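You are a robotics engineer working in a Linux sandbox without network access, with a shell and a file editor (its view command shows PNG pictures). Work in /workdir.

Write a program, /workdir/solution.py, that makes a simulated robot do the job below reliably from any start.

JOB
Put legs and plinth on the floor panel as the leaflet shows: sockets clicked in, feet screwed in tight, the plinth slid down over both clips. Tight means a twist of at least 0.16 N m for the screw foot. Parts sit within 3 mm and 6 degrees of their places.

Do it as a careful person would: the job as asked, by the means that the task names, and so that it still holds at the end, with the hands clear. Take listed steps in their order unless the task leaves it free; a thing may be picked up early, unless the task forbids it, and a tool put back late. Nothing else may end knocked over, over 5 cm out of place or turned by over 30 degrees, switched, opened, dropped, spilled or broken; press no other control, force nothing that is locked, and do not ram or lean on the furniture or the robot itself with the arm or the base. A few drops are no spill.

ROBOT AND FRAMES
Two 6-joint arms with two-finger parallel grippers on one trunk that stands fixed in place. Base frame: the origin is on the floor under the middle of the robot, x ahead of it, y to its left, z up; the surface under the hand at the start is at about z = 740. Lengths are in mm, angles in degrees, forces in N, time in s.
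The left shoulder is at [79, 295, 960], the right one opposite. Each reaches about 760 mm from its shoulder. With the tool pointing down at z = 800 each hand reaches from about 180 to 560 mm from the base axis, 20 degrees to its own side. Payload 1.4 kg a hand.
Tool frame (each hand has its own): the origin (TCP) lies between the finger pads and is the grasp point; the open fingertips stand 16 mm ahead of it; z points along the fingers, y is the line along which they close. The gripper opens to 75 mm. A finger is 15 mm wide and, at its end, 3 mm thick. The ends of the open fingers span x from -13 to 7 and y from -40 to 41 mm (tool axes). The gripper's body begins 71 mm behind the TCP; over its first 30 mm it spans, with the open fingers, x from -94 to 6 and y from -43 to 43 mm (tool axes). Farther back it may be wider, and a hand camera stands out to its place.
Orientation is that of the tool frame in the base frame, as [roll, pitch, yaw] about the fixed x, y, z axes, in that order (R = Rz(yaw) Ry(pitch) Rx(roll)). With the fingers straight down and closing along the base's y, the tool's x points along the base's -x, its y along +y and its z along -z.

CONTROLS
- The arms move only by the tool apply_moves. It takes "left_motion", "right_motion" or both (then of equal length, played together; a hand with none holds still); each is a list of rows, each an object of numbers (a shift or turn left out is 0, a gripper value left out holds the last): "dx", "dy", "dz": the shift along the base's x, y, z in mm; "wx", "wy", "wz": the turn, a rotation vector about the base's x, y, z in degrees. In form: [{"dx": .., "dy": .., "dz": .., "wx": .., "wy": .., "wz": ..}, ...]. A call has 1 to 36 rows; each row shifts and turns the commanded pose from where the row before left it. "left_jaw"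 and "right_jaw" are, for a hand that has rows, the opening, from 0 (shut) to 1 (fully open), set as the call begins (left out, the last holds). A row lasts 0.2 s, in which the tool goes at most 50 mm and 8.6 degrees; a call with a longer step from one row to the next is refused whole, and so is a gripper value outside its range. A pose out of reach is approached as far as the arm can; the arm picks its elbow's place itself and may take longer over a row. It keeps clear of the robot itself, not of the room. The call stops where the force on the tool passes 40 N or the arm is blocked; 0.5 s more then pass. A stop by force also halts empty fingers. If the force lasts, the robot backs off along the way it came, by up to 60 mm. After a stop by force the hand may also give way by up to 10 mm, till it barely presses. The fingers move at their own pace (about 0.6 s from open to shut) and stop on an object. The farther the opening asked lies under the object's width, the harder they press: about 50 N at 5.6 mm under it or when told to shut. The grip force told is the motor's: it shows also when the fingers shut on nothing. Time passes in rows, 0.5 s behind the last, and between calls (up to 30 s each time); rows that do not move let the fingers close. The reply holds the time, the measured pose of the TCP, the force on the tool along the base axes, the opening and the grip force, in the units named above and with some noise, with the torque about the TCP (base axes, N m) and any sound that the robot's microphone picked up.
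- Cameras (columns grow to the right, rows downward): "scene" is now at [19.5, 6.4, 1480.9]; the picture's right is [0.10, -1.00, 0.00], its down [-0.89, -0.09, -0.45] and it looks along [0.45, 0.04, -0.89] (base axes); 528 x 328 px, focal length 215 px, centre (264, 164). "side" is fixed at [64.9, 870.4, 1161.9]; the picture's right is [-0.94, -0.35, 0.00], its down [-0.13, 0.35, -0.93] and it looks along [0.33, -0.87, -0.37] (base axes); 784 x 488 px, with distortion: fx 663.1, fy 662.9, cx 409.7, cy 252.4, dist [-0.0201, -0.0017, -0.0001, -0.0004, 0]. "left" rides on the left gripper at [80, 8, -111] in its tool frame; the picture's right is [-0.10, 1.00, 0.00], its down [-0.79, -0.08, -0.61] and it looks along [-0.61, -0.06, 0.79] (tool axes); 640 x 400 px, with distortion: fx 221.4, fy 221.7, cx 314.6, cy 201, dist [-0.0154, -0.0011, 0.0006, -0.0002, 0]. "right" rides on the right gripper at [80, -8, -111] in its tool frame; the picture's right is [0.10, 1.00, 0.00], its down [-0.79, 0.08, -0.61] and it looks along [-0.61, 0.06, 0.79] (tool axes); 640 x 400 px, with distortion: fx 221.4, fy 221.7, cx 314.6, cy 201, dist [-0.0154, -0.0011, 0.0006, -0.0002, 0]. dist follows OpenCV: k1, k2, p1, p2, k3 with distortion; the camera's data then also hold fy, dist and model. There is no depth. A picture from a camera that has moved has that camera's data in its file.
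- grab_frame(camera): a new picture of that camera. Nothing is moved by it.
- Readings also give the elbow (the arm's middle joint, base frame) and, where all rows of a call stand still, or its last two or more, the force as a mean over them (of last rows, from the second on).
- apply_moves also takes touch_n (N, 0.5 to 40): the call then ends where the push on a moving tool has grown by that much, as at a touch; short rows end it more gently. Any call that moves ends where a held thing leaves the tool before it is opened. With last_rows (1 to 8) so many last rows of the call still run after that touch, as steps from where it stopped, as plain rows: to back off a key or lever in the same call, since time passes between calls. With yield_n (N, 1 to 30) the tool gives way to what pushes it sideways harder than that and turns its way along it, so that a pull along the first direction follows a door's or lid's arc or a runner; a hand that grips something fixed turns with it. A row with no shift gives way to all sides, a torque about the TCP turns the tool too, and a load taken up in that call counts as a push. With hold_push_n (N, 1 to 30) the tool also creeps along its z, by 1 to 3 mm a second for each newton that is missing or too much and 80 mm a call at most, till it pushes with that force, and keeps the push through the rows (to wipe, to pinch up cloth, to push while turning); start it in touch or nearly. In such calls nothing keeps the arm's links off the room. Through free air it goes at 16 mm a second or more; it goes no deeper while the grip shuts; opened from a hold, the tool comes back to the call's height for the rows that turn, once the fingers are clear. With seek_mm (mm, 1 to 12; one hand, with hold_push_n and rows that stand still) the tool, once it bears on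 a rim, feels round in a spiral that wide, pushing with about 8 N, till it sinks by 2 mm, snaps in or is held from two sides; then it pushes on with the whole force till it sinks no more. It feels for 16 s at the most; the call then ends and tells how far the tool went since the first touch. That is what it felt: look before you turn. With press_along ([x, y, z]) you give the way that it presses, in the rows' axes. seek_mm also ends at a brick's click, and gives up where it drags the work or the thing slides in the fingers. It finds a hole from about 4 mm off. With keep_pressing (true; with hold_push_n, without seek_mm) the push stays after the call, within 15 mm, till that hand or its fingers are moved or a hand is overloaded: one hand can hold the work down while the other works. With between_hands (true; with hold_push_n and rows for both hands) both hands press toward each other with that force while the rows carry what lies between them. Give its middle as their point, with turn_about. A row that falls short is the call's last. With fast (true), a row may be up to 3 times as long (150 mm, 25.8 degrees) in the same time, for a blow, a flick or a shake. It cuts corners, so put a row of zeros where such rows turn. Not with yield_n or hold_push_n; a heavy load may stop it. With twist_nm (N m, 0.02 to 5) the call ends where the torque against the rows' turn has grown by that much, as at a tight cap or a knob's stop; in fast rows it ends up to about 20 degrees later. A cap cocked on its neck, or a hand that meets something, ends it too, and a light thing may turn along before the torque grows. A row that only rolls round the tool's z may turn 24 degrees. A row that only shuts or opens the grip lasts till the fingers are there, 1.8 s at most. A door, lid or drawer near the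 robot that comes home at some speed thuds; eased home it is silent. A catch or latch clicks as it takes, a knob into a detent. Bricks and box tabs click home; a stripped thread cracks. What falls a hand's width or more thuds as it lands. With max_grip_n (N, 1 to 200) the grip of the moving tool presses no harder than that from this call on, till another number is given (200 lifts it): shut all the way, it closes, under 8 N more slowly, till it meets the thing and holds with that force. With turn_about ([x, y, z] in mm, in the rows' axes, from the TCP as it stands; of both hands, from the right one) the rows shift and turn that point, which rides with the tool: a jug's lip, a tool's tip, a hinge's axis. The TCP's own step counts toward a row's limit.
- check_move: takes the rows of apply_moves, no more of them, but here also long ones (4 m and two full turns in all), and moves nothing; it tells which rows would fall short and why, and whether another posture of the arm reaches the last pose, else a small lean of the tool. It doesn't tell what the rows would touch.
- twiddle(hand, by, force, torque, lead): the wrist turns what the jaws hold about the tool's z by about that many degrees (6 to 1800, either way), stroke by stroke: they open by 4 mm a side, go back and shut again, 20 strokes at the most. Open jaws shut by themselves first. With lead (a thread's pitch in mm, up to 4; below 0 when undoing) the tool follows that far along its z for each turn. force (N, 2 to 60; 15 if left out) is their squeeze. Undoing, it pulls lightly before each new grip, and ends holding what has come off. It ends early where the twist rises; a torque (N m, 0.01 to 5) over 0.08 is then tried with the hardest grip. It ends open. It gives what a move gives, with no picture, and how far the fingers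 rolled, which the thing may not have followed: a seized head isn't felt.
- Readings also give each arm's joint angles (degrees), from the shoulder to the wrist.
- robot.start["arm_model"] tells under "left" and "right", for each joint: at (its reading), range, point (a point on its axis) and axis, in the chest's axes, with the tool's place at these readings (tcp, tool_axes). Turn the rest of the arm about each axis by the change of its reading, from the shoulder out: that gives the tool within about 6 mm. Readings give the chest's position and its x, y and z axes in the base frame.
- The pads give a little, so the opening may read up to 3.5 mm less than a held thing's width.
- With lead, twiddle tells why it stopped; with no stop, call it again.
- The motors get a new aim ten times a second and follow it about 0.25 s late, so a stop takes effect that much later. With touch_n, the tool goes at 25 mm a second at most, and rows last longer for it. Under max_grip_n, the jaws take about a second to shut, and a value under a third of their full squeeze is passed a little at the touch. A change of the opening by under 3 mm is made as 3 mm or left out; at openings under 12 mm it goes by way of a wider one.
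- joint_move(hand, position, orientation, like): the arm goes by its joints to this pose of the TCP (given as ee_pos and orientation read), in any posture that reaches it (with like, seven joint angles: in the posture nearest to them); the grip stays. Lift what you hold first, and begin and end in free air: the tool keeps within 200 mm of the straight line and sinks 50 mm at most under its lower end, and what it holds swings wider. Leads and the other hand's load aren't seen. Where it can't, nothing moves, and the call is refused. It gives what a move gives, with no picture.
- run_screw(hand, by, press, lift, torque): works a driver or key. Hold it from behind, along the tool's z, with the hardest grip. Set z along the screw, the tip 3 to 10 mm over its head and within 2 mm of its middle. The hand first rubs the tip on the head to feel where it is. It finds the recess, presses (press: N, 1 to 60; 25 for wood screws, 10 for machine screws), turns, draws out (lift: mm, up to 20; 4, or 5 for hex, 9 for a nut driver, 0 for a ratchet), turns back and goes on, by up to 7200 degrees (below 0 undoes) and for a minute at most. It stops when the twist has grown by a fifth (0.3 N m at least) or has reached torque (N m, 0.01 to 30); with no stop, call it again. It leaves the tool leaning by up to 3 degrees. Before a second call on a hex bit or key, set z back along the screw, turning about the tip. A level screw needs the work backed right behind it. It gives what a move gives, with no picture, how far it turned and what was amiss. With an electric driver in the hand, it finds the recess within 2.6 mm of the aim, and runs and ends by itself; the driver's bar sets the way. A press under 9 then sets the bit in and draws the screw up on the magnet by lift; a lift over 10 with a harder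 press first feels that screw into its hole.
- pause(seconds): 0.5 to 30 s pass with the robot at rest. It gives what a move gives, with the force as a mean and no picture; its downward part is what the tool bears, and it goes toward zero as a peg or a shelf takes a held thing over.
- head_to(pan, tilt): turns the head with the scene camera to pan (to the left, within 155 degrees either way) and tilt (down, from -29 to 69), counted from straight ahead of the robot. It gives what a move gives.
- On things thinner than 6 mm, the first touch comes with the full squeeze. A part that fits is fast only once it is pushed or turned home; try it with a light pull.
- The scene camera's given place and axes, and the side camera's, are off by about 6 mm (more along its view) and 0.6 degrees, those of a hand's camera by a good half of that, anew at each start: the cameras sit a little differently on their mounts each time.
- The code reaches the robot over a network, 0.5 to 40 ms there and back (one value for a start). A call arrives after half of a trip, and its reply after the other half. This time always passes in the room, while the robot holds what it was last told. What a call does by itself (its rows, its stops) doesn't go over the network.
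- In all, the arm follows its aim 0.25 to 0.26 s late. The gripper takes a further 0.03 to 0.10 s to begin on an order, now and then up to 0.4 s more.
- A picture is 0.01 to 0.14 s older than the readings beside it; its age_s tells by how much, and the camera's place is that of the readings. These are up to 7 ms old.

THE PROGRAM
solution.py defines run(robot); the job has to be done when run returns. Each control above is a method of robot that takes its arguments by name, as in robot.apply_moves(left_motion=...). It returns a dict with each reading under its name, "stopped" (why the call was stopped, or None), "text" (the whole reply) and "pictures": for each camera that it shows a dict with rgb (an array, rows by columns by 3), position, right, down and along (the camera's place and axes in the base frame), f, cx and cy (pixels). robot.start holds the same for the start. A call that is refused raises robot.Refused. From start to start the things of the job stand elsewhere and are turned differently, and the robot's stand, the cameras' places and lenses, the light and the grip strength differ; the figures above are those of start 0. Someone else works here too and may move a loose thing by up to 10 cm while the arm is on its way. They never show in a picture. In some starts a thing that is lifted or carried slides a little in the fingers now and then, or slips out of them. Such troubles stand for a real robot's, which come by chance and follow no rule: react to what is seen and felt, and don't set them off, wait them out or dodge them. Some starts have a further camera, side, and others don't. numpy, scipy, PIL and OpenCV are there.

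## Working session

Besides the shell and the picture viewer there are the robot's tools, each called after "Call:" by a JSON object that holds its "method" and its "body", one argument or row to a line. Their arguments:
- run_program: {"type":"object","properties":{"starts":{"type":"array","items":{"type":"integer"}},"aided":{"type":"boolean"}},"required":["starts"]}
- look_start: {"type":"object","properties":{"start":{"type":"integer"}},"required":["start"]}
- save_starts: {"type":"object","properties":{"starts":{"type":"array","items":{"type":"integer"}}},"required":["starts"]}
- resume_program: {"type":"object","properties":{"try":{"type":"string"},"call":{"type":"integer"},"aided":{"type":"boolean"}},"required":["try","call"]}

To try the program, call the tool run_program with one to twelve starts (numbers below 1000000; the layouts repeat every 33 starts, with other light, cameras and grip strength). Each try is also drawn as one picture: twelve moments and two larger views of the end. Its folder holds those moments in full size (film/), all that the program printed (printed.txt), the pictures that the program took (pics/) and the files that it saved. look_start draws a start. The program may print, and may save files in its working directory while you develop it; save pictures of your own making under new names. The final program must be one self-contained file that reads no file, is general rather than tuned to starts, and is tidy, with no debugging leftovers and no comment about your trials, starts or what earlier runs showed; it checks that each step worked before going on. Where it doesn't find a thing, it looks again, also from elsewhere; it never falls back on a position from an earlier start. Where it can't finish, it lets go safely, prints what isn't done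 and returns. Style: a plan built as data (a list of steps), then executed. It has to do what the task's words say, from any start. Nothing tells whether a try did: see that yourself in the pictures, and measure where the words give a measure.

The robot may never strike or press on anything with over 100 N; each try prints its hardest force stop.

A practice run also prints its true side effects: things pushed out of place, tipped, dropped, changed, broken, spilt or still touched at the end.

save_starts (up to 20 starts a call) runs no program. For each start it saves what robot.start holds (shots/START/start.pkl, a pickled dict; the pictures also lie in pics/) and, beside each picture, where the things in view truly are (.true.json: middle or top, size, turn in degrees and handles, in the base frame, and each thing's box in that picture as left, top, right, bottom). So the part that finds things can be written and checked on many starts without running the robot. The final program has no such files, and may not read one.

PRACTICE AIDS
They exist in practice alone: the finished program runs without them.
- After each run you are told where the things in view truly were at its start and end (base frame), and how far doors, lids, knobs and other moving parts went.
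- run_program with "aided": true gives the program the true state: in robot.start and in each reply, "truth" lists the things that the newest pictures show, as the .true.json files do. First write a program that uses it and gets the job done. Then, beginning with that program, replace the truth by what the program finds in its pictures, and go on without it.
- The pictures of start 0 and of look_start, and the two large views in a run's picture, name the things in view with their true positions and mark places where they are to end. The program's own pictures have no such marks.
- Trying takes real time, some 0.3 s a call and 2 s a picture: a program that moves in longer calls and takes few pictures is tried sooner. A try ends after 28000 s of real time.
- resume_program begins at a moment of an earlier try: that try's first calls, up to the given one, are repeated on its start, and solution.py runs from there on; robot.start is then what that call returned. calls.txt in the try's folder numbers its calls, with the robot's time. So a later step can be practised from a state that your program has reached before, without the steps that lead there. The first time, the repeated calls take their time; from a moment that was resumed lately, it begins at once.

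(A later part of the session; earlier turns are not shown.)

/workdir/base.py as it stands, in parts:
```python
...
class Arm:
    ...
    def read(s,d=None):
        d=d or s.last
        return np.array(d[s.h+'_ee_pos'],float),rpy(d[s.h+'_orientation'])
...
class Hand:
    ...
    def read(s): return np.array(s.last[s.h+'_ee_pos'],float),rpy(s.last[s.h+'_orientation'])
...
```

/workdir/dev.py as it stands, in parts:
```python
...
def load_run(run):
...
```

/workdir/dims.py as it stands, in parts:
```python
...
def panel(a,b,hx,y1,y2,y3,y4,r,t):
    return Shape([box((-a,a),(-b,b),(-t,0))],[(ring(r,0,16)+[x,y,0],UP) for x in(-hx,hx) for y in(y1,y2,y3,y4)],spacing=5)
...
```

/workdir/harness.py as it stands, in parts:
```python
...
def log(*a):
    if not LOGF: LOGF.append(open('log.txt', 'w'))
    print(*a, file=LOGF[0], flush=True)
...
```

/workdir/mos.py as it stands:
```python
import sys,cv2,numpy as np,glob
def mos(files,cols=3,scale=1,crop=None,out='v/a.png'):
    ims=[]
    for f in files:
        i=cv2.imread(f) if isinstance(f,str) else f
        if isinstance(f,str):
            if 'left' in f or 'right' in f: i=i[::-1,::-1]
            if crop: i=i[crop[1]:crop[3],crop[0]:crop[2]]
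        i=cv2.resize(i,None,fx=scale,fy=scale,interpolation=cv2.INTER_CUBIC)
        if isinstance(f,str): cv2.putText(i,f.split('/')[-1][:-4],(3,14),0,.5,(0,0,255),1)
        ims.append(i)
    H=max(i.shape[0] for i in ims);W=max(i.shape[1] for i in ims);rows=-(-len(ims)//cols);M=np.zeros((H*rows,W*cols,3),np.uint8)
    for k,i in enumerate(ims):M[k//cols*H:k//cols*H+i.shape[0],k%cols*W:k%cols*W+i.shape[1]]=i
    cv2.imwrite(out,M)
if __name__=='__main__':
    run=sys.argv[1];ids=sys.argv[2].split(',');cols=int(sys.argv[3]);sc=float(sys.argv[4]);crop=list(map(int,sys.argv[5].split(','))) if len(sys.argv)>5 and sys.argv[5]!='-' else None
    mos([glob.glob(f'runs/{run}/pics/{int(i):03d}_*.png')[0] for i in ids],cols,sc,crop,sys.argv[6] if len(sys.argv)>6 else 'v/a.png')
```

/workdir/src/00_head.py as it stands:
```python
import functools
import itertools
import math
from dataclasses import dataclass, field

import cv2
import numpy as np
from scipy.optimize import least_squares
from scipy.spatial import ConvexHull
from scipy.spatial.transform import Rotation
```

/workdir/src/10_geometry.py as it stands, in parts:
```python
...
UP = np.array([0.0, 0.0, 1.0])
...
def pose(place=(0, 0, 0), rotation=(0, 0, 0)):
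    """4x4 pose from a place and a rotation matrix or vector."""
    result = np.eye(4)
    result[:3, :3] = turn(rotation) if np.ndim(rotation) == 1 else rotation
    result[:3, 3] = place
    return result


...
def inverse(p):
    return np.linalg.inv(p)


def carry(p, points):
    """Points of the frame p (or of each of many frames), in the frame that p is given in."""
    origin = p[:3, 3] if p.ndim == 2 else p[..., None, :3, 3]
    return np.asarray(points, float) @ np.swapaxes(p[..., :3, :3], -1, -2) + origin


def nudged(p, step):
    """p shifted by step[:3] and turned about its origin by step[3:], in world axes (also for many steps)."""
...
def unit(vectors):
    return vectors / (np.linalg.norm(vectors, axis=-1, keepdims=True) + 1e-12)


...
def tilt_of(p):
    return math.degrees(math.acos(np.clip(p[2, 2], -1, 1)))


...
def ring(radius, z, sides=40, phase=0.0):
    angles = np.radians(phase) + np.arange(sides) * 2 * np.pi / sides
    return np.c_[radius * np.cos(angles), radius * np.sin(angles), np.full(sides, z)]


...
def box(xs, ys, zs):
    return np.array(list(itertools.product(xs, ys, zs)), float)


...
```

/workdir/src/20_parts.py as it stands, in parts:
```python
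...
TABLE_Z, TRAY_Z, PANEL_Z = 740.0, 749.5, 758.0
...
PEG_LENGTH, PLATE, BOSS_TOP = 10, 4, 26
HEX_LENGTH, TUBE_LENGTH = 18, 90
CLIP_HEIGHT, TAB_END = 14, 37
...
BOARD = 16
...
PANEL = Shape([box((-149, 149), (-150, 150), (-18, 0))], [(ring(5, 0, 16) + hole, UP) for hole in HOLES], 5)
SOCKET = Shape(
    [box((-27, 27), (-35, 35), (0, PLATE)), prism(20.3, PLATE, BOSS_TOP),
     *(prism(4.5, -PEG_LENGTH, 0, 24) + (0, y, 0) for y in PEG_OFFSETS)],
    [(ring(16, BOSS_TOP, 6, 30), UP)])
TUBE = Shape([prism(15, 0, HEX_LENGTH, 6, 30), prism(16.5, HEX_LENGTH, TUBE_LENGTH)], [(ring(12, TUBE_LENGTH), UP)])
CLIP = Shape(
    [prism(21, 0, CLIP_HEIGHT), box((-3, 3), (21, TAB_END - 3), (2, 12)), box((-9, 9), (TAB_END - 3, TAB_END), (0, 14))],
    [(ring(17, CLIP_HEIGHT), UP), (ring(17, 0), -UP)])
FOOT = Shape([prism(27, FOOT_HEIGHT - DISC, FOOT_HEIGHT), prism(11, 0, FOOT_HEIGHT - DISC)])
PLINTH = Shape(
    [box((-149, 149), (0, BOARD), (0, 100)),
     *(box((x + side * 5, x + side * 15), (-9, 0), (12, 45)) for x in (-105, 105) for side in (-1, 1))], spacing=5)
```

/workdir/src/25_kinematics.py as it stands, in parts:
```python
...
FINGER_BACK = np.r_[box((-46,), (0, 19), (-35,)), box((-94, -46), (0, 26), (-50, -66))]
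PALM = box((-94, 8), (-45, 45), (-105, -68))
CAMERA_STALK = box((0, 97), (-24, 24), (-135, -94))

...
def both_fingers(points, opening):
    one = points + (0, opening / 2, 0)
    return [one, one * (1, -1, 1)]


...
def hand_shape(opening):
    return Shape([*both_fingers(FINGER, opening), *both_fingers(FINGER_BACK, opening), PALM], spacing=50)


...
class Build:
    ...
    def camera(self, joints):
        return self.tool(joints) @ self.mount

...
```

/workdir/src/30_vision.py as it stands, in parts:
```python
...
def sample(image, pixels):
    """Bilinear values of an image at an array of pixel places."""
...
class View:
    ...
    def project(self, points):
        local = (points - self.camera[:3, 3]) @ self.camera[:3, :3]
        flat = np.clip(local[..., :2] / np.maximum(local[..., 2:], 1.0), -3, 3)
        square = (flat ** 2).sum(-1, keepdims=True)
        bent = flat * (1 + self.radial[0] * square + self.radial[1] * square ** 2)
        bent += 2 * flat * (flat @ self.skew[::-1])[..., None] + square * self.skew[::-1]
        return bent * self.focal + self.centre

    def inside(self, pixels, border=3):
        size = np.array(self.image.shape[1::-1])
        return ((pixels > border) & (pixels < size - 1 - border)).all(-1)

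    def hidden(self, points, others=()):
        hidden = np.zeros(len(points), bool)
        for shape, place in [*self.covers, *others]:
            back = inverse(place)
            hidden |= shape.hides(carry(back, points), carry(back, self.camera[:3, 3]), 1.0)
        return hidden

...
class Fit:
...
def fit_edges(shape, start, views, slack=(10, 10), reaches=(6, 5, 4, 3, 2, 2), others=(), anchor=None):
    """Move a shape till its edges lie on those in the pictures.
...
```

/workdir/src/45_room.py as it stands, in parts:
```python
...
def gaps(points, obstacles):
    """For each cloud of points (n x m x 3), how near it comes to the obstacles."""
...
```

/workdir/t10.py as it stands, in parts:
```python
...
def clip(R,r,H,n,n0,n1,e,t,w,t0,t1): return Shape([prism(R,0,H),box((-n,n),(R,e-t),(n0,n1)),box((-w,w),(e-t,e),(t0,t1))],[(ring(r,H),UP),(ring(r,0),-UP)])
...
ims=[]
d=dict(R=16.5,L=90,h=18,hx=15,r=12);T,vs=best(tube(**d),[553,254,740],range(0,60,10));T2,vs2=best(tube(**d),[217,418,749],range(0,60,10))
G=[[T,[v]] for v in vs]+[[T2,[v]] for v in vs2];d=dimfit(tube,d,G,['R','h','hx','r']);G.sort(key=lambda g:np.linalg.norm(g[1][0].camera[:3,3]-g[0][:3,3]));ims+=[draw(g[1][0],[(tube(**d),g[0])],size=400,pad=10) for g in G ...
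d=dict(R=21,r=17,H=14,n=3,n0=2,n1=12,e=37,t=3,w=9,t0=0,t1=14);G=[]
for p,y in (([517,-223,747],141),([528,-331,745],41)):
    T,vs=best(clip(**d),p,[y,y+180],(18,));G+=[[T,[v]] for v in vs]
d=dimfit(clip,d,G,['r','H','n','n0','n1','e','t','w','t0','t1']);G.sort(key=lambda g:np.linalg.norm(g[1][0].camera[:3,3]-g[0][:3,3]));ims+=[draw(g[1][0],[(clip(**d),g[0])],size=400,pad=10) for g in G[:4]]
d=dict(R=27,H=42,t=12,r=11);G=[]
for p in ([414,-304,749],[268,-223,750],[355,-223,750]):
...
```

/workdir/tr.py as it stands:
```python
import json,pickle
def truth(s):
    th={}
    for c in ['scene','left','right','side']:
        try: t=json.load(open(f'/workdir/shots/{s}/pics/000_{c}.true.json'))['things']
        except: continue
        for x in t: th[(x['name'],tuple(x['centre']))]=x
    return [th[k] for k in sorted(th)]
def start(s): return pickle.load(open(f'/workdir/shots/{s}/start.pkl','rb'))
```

View /workdir/v/a.png

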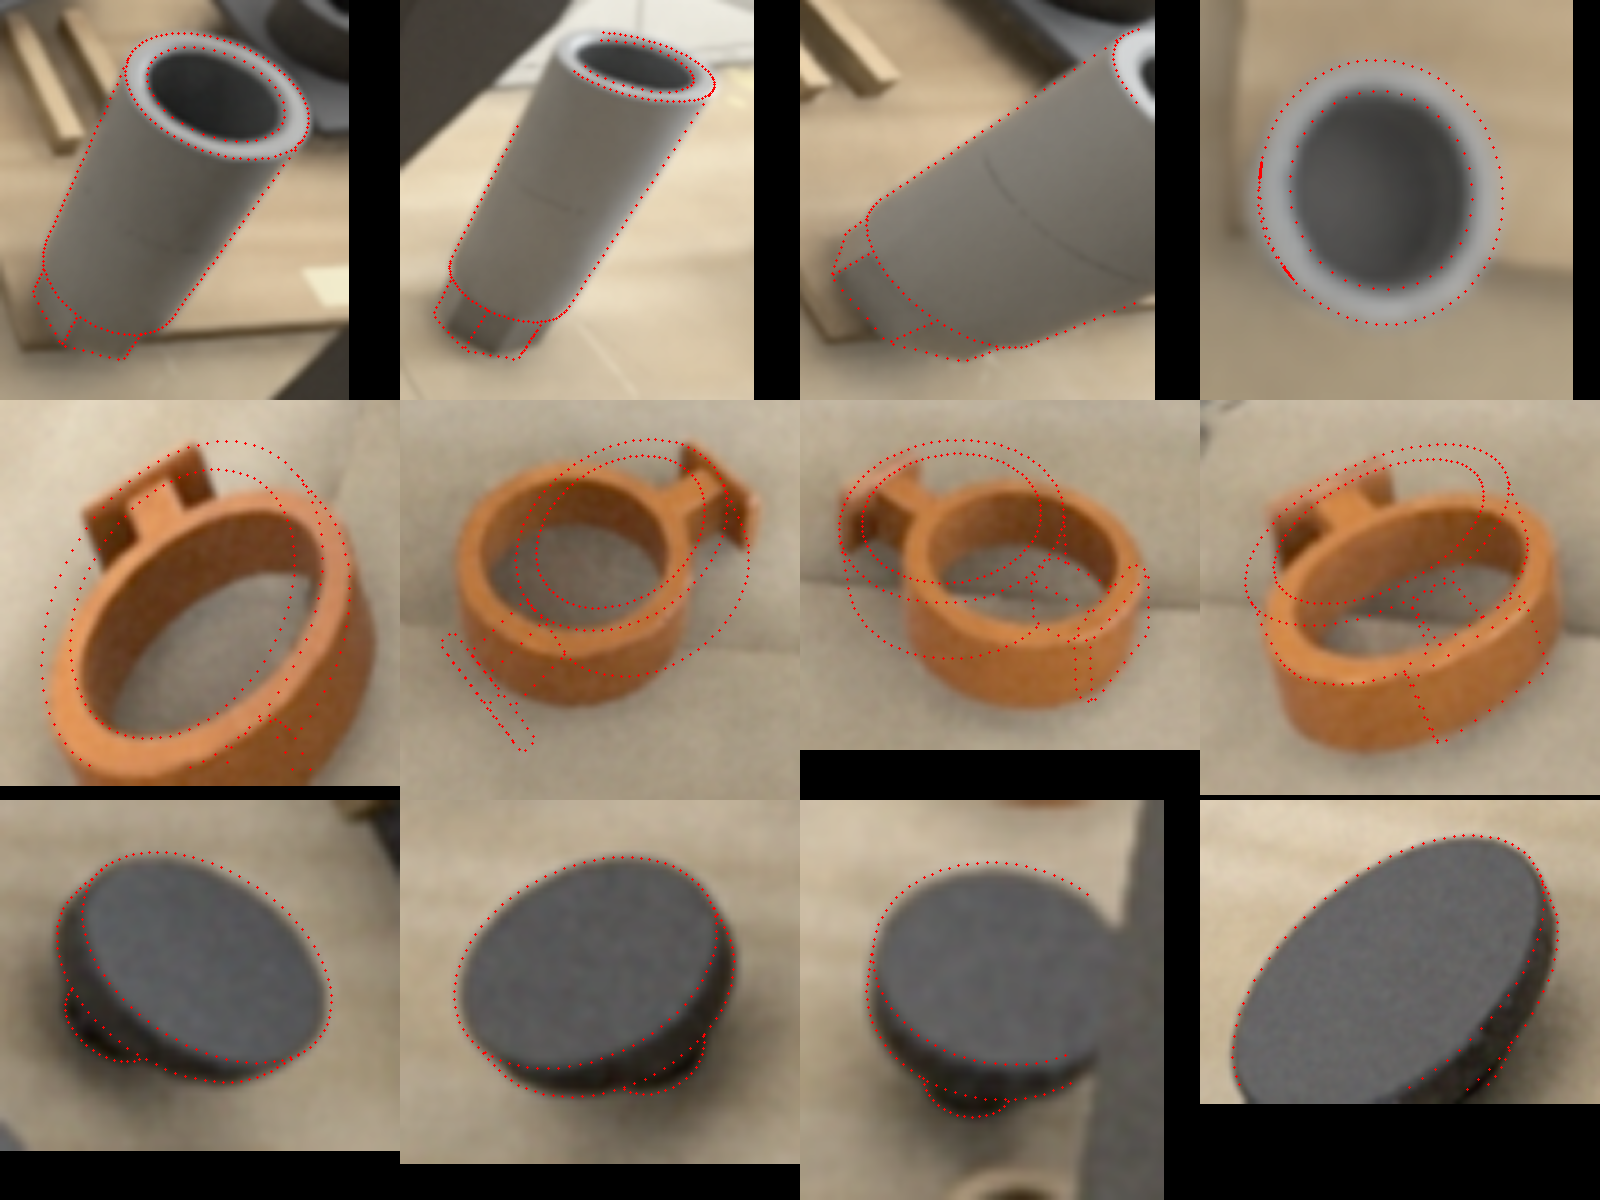

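```bash
cd /workdir; python3 - <<'E'
s=open('t10.py').read()
a=s.index('d=dict(R=16.5');b=s.index('d=dict(R=21');c=s.index('d=dict(R=27')
s=s[:a]+s[b:c].replace('([517,-223,747],141),([528,-331,745],41)','([507,-235,749],321),([518,-319,746],221)').replace('[y,y+180]','[y]').replace('t0=0,t1=14','t0=-1,t1=15')+'mos(ims,4,out="v/b.png")\n'
open('t11.py','w').write(s)
E
python3 t11.py; cat > t12.py <<'E'
from dev import *
from tr import truth
ims=[]
for s,i in ((0,9),(4,9),(9,9),(20,12),(0,23),(4,24),(9,23),(20,26)):
    arms,st,V=load_run(f'008_start{s}');v=V[i];g=box(range(-120,121,20),range(-120,121,20),(0,))
    W=[]
    for u in V[:8] if i<14 else V[14:22]:
        P=carry(st['panel'],g);P=P[u.inside(u.project(P))&~u.hidden(P)];W.append(np.median(sample(u.image,u.project(P)),0))
    w=np.median(W,0);print(s,w,np.array(W)[:,1].round())
    L=np.log((cv2.GaussianBlur(v.image,(0,0),.7)+8)/(w+8))
    a=np.dstack([(L[...,2]-L[...,0])*250+128,L[...,1]*90+220,(L[...,0]-L[...,1])*400+60])[::-1,::-1].clip(0,255).astype(np.uint8)
    ims.append(np.vstack([v.image[::-1,::-1,::-1][130:].astype(np.uint8),cv2.applyColorMap(a[130:,:,0],cv2.COLORMAP_JET)]))
mos(ims,4,.75)
E
python3 t12.py
```

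```text
[7.57 5.1  0.  ]
5 0.5504932168114903 [ 505.06 -234.62  751.15] [ -6.65  20.87 -35.82] 21.54272289502584
6 0.5073256134986828 [ 516.08 -318.67  748.03] [ -17.91    7.   -139.89] 14.757126516359982
{'R': 21.0, 'r': 16.72, 'H': 13.65, 'n': 3.47, 'n0': -0.75, 'n1': 10.91, 'e': 34.38, 't': 0.25, 'w': 10.03, 't0': -1.26, 't1': 14.14} sd [0.03 0.07 0.07 0.31 0.2  0.22 0.14 0.07 0.34 0.19] sup [0.74 0.67 0.71 0.76 0.71 0.8  0.71 0.85] 0.760512624809751
0 [232.88 229.27 219.84] [192. 220. 231. 227. 226. 239. 234. 235.]
4 [200.93 197.22 200.55] [199. 201. 181. 191. 206. 196. 181. 228.]
9 [188.18 191.61 182.74] [182. 185. 190. 213. 187. 198. 202. 194.]
20 [210.08 213.84 212.37] [206. 226. 220. 199. 226. 220. 208. 208.]
0 [214.52 213.22 208.31] [230. 206. 197. 224. 211. 215. 229. 200.]
4 [213.79 212.7  219.12] [212. 223. 218. 211. 217. 214. 202. 200.]
9 [192.95 173.45 155.16] [173. 179. 175. 174. 166. 167. 159. 178.]
20 [240.28 229.93 215.72] [234. 232. 225. 214. 241. 234. 228. 209.]
```

View /workdir/v/a.png

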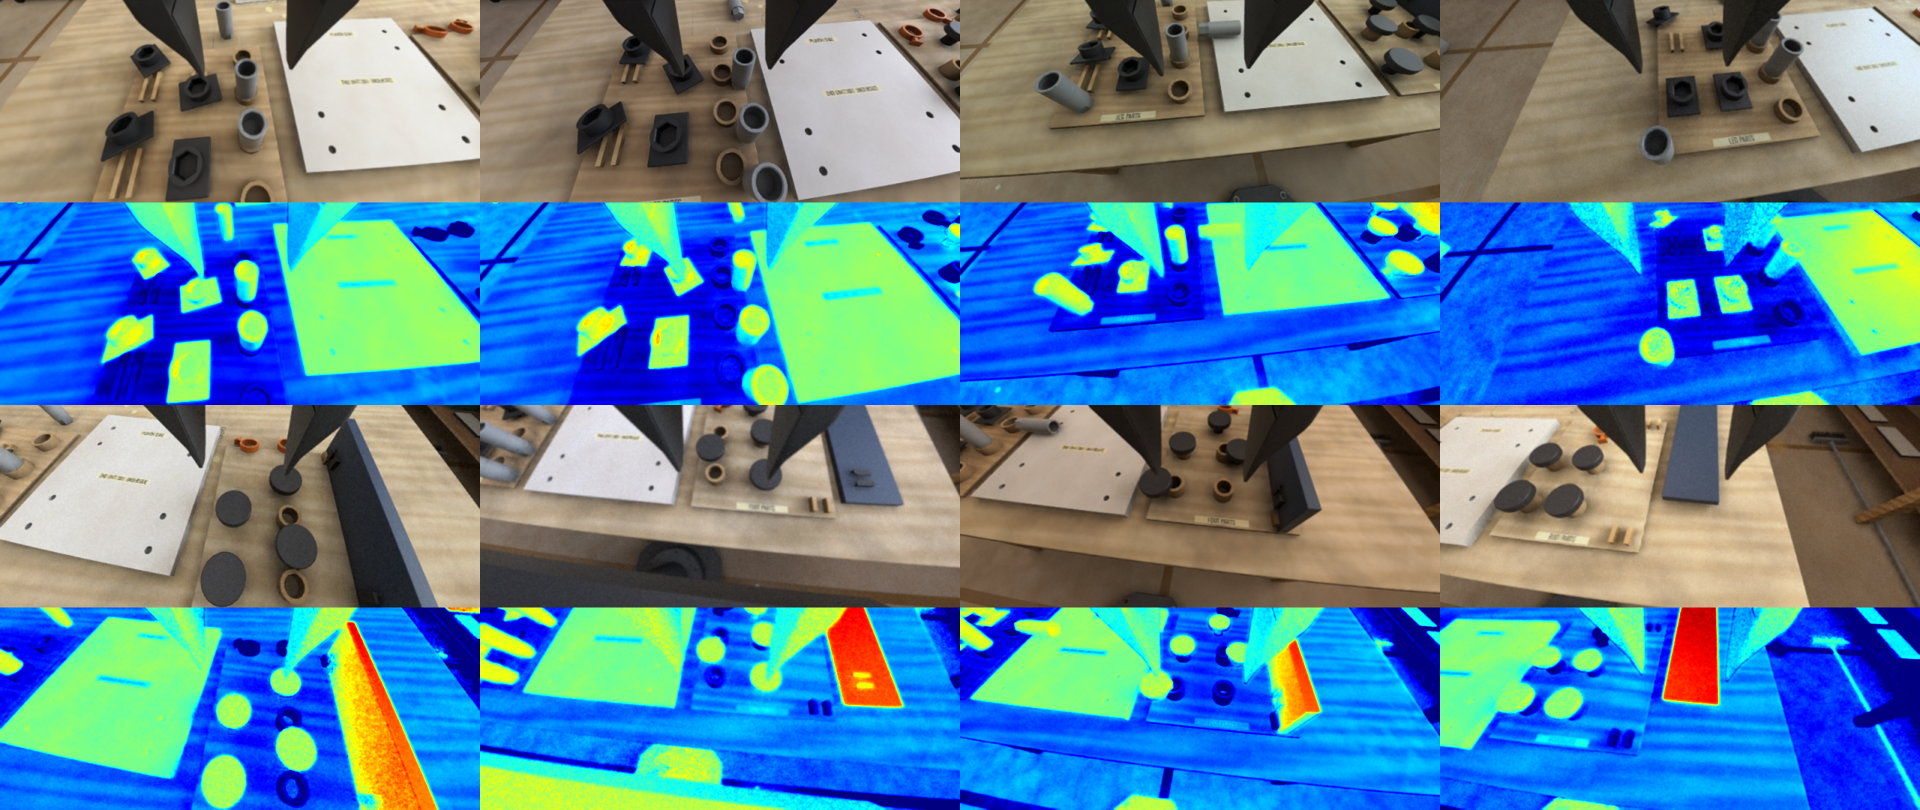

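View /workdir/v/b.png

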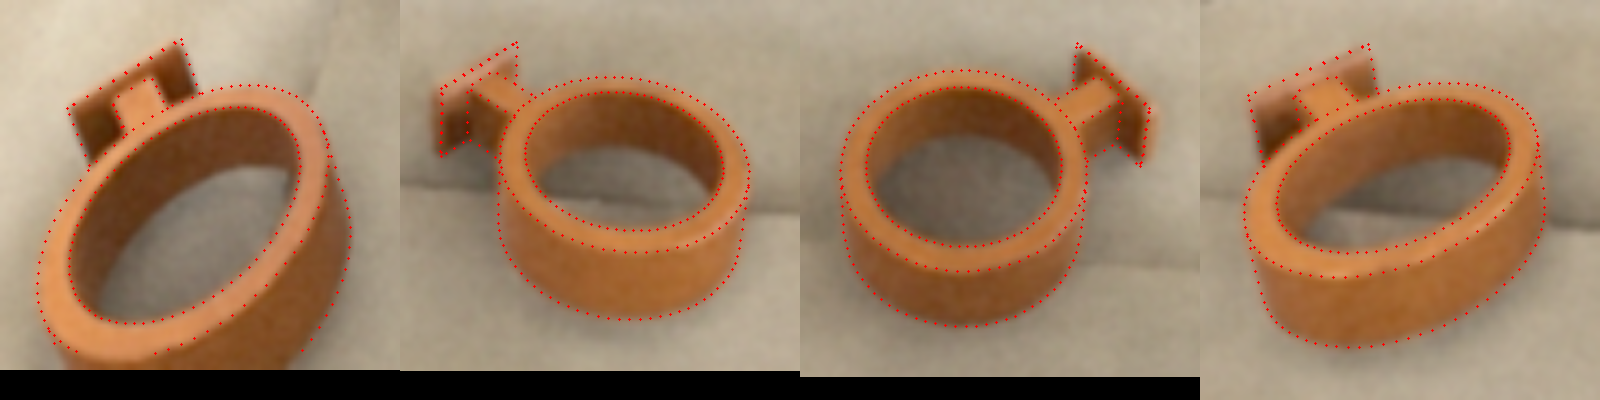

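```bash
cd /workdir; python3 - <<'E'
s=open('src/20_parts.py').read()
s=s.replace("HEX_LENGTH, TUBE_LENGTH = 18, 90","HEX_LENGTH, TUBE_LENGTH = 18.5, 90")
s=s.replace("[(ring(12, TUBE_LENGTH), UP)]","[(ring(12.3, TUBE_LENGTH), UP)]")
s=s.replace("box((-3, 3), (21, TAB_END - 3), (2, 12)), box((-9, 9), (TAB_END - 3, TAB_END), (0, 14))],\n    [(ring(17, CLIP_HEIGHT), UP), (ring(17, 0), -UP)])","box((-3.5, 3.5), (21, TAB_END - 3), (3, 11)),\n     box((-10, 10), (TAB_END - 3, TAB_END), (0, CLIP_HEIGHT))],\n    [(ring(16.8, CLIP_HEIGHT), UP), (ring(16.8, 0), -UP)])")
s+='''

@dataclass(eq=False)
class Kind:
    """A sort of part. rests: (share, least, greatest) tilt of its z axis as it may lie about."""

    name: str
    shape: Shape
    count: int
    colour: str
    rests: tuple
    period: float  # it is the same again after this turn about its z axis

    @property
    def middle(self):
        return (self.shape.corners.min(0) + self.shape.corners.max(0)) / 2


SOCKETS = Kind("socket", SOCKET, 4, "dark", ((4, 0, 4), (5, 8, 48), (1, 60, 110), (1, 176, 180)), 180)
TUBES = Kind("tube", TUBE, 4, "grey", ((1, 0, 3), (4, 88, 92), (2, 10, 170), (1, 177, 180)), 60)
CLIPS = Kind("clip", CLIP, 2, "orange", ((1, 0, 3), (2, 3, 28)), 360)
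FEET = Kind("foot", FOOT, 4, "dark", ((2, 0, 3), (2, 55, 70), (1, 177, 180)), 0)
PLINTHS = Kind("plinth", PLINTH, 1, "blue", ((1, 0, 2), (1, 88, 92)), 360)
KINDS = (SOCKETS, TUBES, CLIPS, FEET, PLINTHS)
'''
open('src/20_parts.py','w').write(s)
s=open('src/25_kinematics.py').read()
s=s.replace("CAMERA_STALK =","WRIST = box((-84, -4), (-40, 40), (-140, -105))\nCAMERA_STALK =").replace("*both_fingers(FINGER_BACK, opening), PALM], spacing=50)","*both_fingers(FINGER_BACK, opening), PALM, WRIST], spacing=50)")
open('src/25_kinematics.py','w').write(s)
E
cat > src/55_finding.py <<'E'
# ---------------------------------------------------------------- finding loose parts


def soft(value, width):
    return np.clip(0.5 + value / width, 0, 1)


def panel_white(views, panel):
    points = carry(panel, box(range(-120, 121, 20), range(-120, 121, 20), (0,)))
    values = [sample(v.image, v.project(points))[v.inside(v.project(points)) & ~v.hidden(points)] for v in views]
    return np.median(np.concatenate(values), axis=0)


def colour_maps(view):
    """How much each pixel has each kind's colour (0 to 1), and where the hand isn't in the way."""
    if not hasattr(view, "maps"):
        red, green, blue = np.moveaxis(np.log((view.image + 8) / (view.arm.white + 8)), 2, 0)
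        blueness = cv2.GaussianBlur(blue - red, (0, 0), 1.0)
        neutral = soft(blueness + 0.17 - 0.06 * np.minimum(green + 0.8, 0), 0.12) * soft(0.3 - blueness, 0.15)
        free = np.ones(green.shape, np.float32)
        shape, tool = view.covers[0]
        for solid in shape.solids:
            cv2.fillConvexPoly(free, cv2.convexHull(view.project(carry(tool, solid)).round().astype(np.int32)), 0)
        view.maps = {
            "dark": neutral * soft(-0.85 - green, 0.3),
            "grey": neutral * soft(-0.25 - green, 0.15) * (0.5 + 0.5 * soft(green + 1.2, 0.3)),
            "blue": soft(blueness - 0.1, 0.12) * soft(-0.4 - green, 0.2),
            "orange": soft(red - green - 0.45, 0.15) * soft(-blueness - 0.7, 0.25),
            "free": cv2.erode(free, np.ones((7, 7), np.uint8), borderValue=0),
        }
    return view.maps


def colour_at(view, colour, points):
    """The colour's value at points, and the weight that each value deserves."""
    maps, pixels = colour_maps(view), view.project(points)
    return sample(maps[colour].astype(np.float32), pixels), sample(maps["free"], pixels) * view.inside(pixels)


def colour_peaks(colour, views, panel):
    """Spots over the table that have the colour from all sides, the strongest first."""
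    axes = np.arange(170, panel[0, 3] + 300, 7), np.arange(-640, 660, 7), np.arange(TABLE_Z + 7, 850, 14)
    points = np.stack(np.meshgrid(*axes, indexing="ij"), -1)
    total, weight = np.zeros(points.shape[:3]), np.full(points.shape[:3], 0.15)
    for view in views:
        value, free = colour_at(view, colour, points)
        free *= (300 / np.linalg.norm(points - view.camera[:3, 3], axis=-1)) ** 2
        total, weight = total + value * free, weight + free
    filled = ndimage.gaussian_filter((total / weight) ** 3, (1.3, 1.3, 0.5))
    column = filled.max(2)
    peaks = np.argwhere((column == ndimage.maximum_filter(column, 7)) & (column > 0.1))
    peaks = sorted(map(tuple, peaks), key=lambda peak: -column[peak])
    return [points[peak][filled[peak].argmax()] for peak in peaks]


def best_views(views, point, count):
    """The nearest views that show a point."""
    around = point + box((-20, 20), (-20, 20), (0,))
    merits = [colour_at(v, "free", around)[1].mean() / np.linalg.norm(v.camera[:3, 3] - point) for v in views]
    return [views[k] for k in np.argsort(merits)[::-1][:count] if merits[k] > 0]


def contour_score(kind, places, views, band):
    """For many poses: how well the kind's colour lies just inside the outline and not outside."""
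    shape = kind.shape
    points, first, second = (a[::3] for a in (shape.points, shape.first, shape.second))
    total, weight = np.zeros(len(places)), np.full(len(places), 3.0)
    for view in views:
        eyes = carry(inverse(places), [view.camera[:3, 3]])[:, 0]
        facing = [eyes @ normals.T > (points * normals).sum(1) for normals in (first, second)]
        which, edge = np.nonzero(facing[0] ^ facing[1])
        outward = unit(np.cross(points[edge] - eyes[which], shape.tangents[::3][edge]))
        outward *= band * np.sign((outward * (first + second)[edge]).sum(1))[:, None]
        pairs = carry(places[which], np.stack([points[edge] - 0.7 * outward, points[edge] + outward], 1))
        values, free = colour_at(view, kind.colour, pairs)
        free = free.min(1) * shape.lengths[::3][edge]
        total += np.bincount(which, free * (values[:, 0] - 0.6 * values[:, 1]), len(places))
        weight += np.bincount(which, 0.8 * free + 0.2 * shape.lengths[::3][edge], len(places))
    return total / weight


def lowest(kind, places):
    return carry(places, kind.shape.corners)[..., 2].min(-1)


def resting_poses(kind, spot, count):
    """Random poses in which a part of the kind could rest about a spot."""
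    random = np.random.default_rng(0)
    shares, least, greatest = np.array(kind.rests, float).T
    rest = random.choice(len(shares), count, p=shares / shares.sum())
    spin = random.choice((0, 180), count) if kind is PLINTHS else random.uniform(0, 360, count)
    angles = np.c_[random.uniform(0, 360, count), random.uniform(least[rest], greatest[rest]), spin]
    places = np.tile(np.eye(4), (count, 1, 1))
    places[:, :3, :3] = Rotation.from_euler("ZXZ", angles, True).as_matrix()
    reach = np.ptp(kind.shape.corners, axis=0) / 5
    places[:, :3, 3] = spot - places[:, :3, :3] @ kind.middle
    places[:, :3, 3] += (places[:, :3, :3] @ random.normal(0, reach, (count, 3))[..., None])[..., 0]
    places[:, 2, 3] += random.choice((TABLE_Z, TRAY_Z, TRAY_Z, PANEL_Z), count) - lowest(kind, places)
    return places


def look_alikes(kind, place):
    """Poses of a part that fill about the same room as this one."""
    turns = {TUBES: [(0, 0, 0), (180, 0, 0)], PLINTHS: [(0, 0, 0), (180, 0, 0), (0, 180, 0), (0, 0, 180)],
             SOCKETS: [(0, 0, 0), (0, 0, 90)]}.get(kind, [(0, 0, 0)])
    centre = pose((0, BOARD / 2, 50) if kind is PLINTHS else kind.middle)
    return [place @ centre @ pose(rotation=t) @ inverse(centre) for t in turns]


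def fit_near(kind, spot, views, others=()):
    """The best fit of a part of the kind about a spot, and how well its colour agrees."""
    views = best_views(views, spot, 5)
    size = np.ptp(kind.shape.corners, axis=0).max()
    random = np.random.default_rng(0)
    places = resting_poses(kind, spot, 1200)
    for level, keep in enumerate((40, 20, 10, 6)):
        scores = contour_score(kind, places, views[:4], size / 12 * 0.75 ** level + 1)
        scores -= np.clip(np.abs(lowest(kind, places) - TRAY_Z) - 11, 0, None) / 40
        places = places[np.argsort(-scores)[:keep]]
        if scores.max() < 0.2:
            return Fit(places[0], 0.0, np.zeros((6, 6)), 0.0), 0.0
        if keep > 6:
            steps = random.normal(0, np.repeat([size / 16 + 1, 700 / size], 3) * 0.55 ** level, (400, 6))
            centred = places[np.arange(400) % keep] @ pose(kind.middle)
            places = np.r_[places, nudged(centred, steps) @ pose(-kind.middle)]
    starts = [start for place in places[[0, 2, 5]] for start in look_alikes(kind, place)]
    fits = [fit_edges(kind.shape, start, views[:3], (8, 12), (4, 3, 3, 2), others) for start in starts]
    fit = fit_edges(kind.shape, max(fits, key=lambda f: f.support).place, views, (8, 12), (3, 2, 2), others)
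    return fit, contour_score(kind, fit.place[None], views, 2.5)[0]


def overlap(kind, place, obstacles):
    """The share of a part's edges that would lie inside other things."""
    points = carry(place, kind.shape.points[::4])
    return np.mean(gaps(points[:, None], obstacles) < 0.5)


def find_parts(wanted, views, panel, known):
    """Fits of loose parts, at most so many of each kind as wanted says, apart from the known things."""
    found = []
    for colour in {kind.colour for kind in wanted}:
        kinds = [kind for kind in wanted if kind.colour == colour]
        spots = [s for s in colour_peaks(colour, views, panel) if gaps(s[None, None], known)[0] > 3]
        for spot in spots[:3 * sum(wanted[kind] for kind in kinds) + 2]:
            sure = [(kind.shape, fit.place) for merit, kind, fit in found if merit > 1.05]
            if gaps(spot[None, None], sure)[0] > 3:
                for kind in kinds:
                    fit, agreement = fit_near(kind, spot, views, known)
                    found.append((fit.support + agreement, kind, fit))
    chosen = []
    for merit, kind, fit in sorted(found, key=lambda entry: -entry[0]):
        taken = [*known, *((k.shape, f.place) for k, f, _ in chosen)]
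        if merit > 0.7 and sum(k is kind for k, _, _ in chosen) < wanted[kind] and overlap(kind, fit.place, taken) < 0.1:
            chosen.append((kind, fit, merit))
    return chosen
E
sed -i 's/^from scipy.optimize/from scipy import ndimage\nfrom scipy.optimize/' src/00_head.py
cat > t13.py <<'E'
from dev import *
from tr import truth
NM={'socket':'leg socket','tube':'leg tube','clip':'plinth clip','foot':'screw foot','plinth':'short plinth'}
for run in sys.argv[1:]:
    s=int(run.split('start')[1])%33;arms,st,V=load_run(run);V=V[:28];t=time.time()
    for a in arms:a.white=panel_white([v for v in V if v.arm is a],st['panel'])
    F=find_parts({k:k.count for k in KINDS},V,st['panel'],[(PANEL,st['panel'])]);T=truth(s)
    tp=[x for x in T if x['name']=='floor panel'][0];M=st['panel']@inverse(pose([*tp['centre'][:2],758],[0,0,tp['yaw']]));out=[]
    for x in T:
        if x is tp:continue
        c=[(np.linalg.norm(carry(f.place,k.middle)-carry(M,x['centre'])),k,f,m) for k,f,m in F if NM[k.name]==x['name']];e,k,f,m=min(c,key=lambda c:c[0]) if c else (99,)*4
        out.append(f"{k.name[:2]} {e:.0f}mm {tilt_of(f.place):.0f}/{x['tilt']} {f.support:.2f}+{m-f.support:.2f}" if e<20 else f"MISS {x['name']} {x['centre']} {x['tilt']}")
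    print(run,len(F),round(time.time()-t),'|'.join(out));pickle.dump([(k.name,f.place) for k,f,m in F],open(f'runs/{run}/parts.pkl','wb'))
E
python3 t13.py 008_start{0,4,9} & python3 t13.py 008_start{20,23}; wait
```

```text
008_start20 15 52 so 1mm 0/0 0.48+0.48|so 1mm 0/0 0.50+0.50|so 1mm 0/0 0.45+0.36|so 1mm 24/22 0.52+0.45|tu 1mm 1/0 0.40+0.71|tu 1mm 4/0 0.35+0.42|tu 1mm 1/0 0.41+0.46|tu 2mm 90/90 0.52+0.41|cl 2mm 0/0 0.51+0.34|cl 2mm 5/0 0.52+0.45|fo 2mm 1/0 0.68+0.58|fo 2mm 1/0 0.63+0.57|fo 1mm 3/0 0.62+0.52|fo 0mm 3/0 0.57+0.52|pl 2mm 91/90 0.73+0.41
008_start23 15 54 so 2mm 0/0 0.54+0.47|so 2mm 45/45 0.51+0.46|so 2mm 25/23 0.51+0.41|so 3mm 15/11 0.43+0.37|tu 2mm 1/0 0.52+0.64|tu 1mm 1/0 0.56+0.50|tu 2mm 1/0 0.43+0.47|tu 5mm 10/0 0.29+0.43|cl 3mm 2/0 0.53+0.38|cl 3mm 1/0 0.60+0.42|fo 2mm 1/0 0.48+0.50|fo 1mm 3/0 0.55+0.56|fo 2mm 1/0 0.55+0.44|fo 2mm 2/0 0.61+0.57|pl 11mm 180/0 0.60+0.37
008_start0 15 61 so 3mm 1/0 0.44+0.56|so 3mm 23/23 0.41+0.54|so 2mm 1/0 0.53+0.50|so 5mm 4/3 0.46+0.58|tu 4mm 1/0 0.55+0.79|tu 2mm 1/0 0.45+0.56|tu 2mm 1/0 0.44+0.49|tu 3mm 1/0 0.49+0.50|cl 3mm 22/21 0.59+0.62|cl 2mm 15/14 0.51+0.61|fo 2mm 1/0 0.64+0.66|fo 2mm 2/2 0.63+0.57|fo 1mm 3/0 0.63+0.70|fo 3mm 1/0 0.68+0.46|pl 3mm 0/0 0.58+0.19
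008_start4 14 41 so 1mm 1/0 0.52+0.59|so 2mm 24/23 0.46+0.61|so 2mm 0/0 0.54+0.55|so 1mm 1/1 0.53+0.59|tu 1mm 2/2 0.60+0.65|tu 1mm 0/0 0.61+0.62|tu 0mm 1/0 0.49+0.53|tu 3mm 91/90 0.51+0.46|cl 3mm 1/0 0.44+0.39|MISS plinth clip [556.0, -342.0, 756.0] 0|fo 1mm 4/0 0.58+0.63|fo 1mm 1/0 0.56+0.70|fo 1mm 1/0 0.55+0.44|fo 3mm 2/0 0.49+0.57|pl 10mm 90/90 0.61+0.50
008_start9 14 38 so 1mm 0/0 0.56+0.57|so 1mm 24/23 0.57+0.62|so 1mm 0/0 0.56+0.49|so 1mm 3/2 0.56+0.51|tu 1mm 1/0 0.61+0.65|tu 1mm 1/0 0.49+0.62|tu 1mm 92/90 0.51+0.60|tu 2mm 1/0 0.48+0.51|cl 9mm 27/17 0.33+0.50|cl 12mm 8/0 0.45+0.39|fo 0mm 3/3 0.55+0.64|fo 2mm 3/3 0.52+0.49|fo 1mm 1/0 0.57+0.47|fo 1mm 1/0 0.58+0.31|MISS short plinth [510.0, -353.0, 799.0] 0
```

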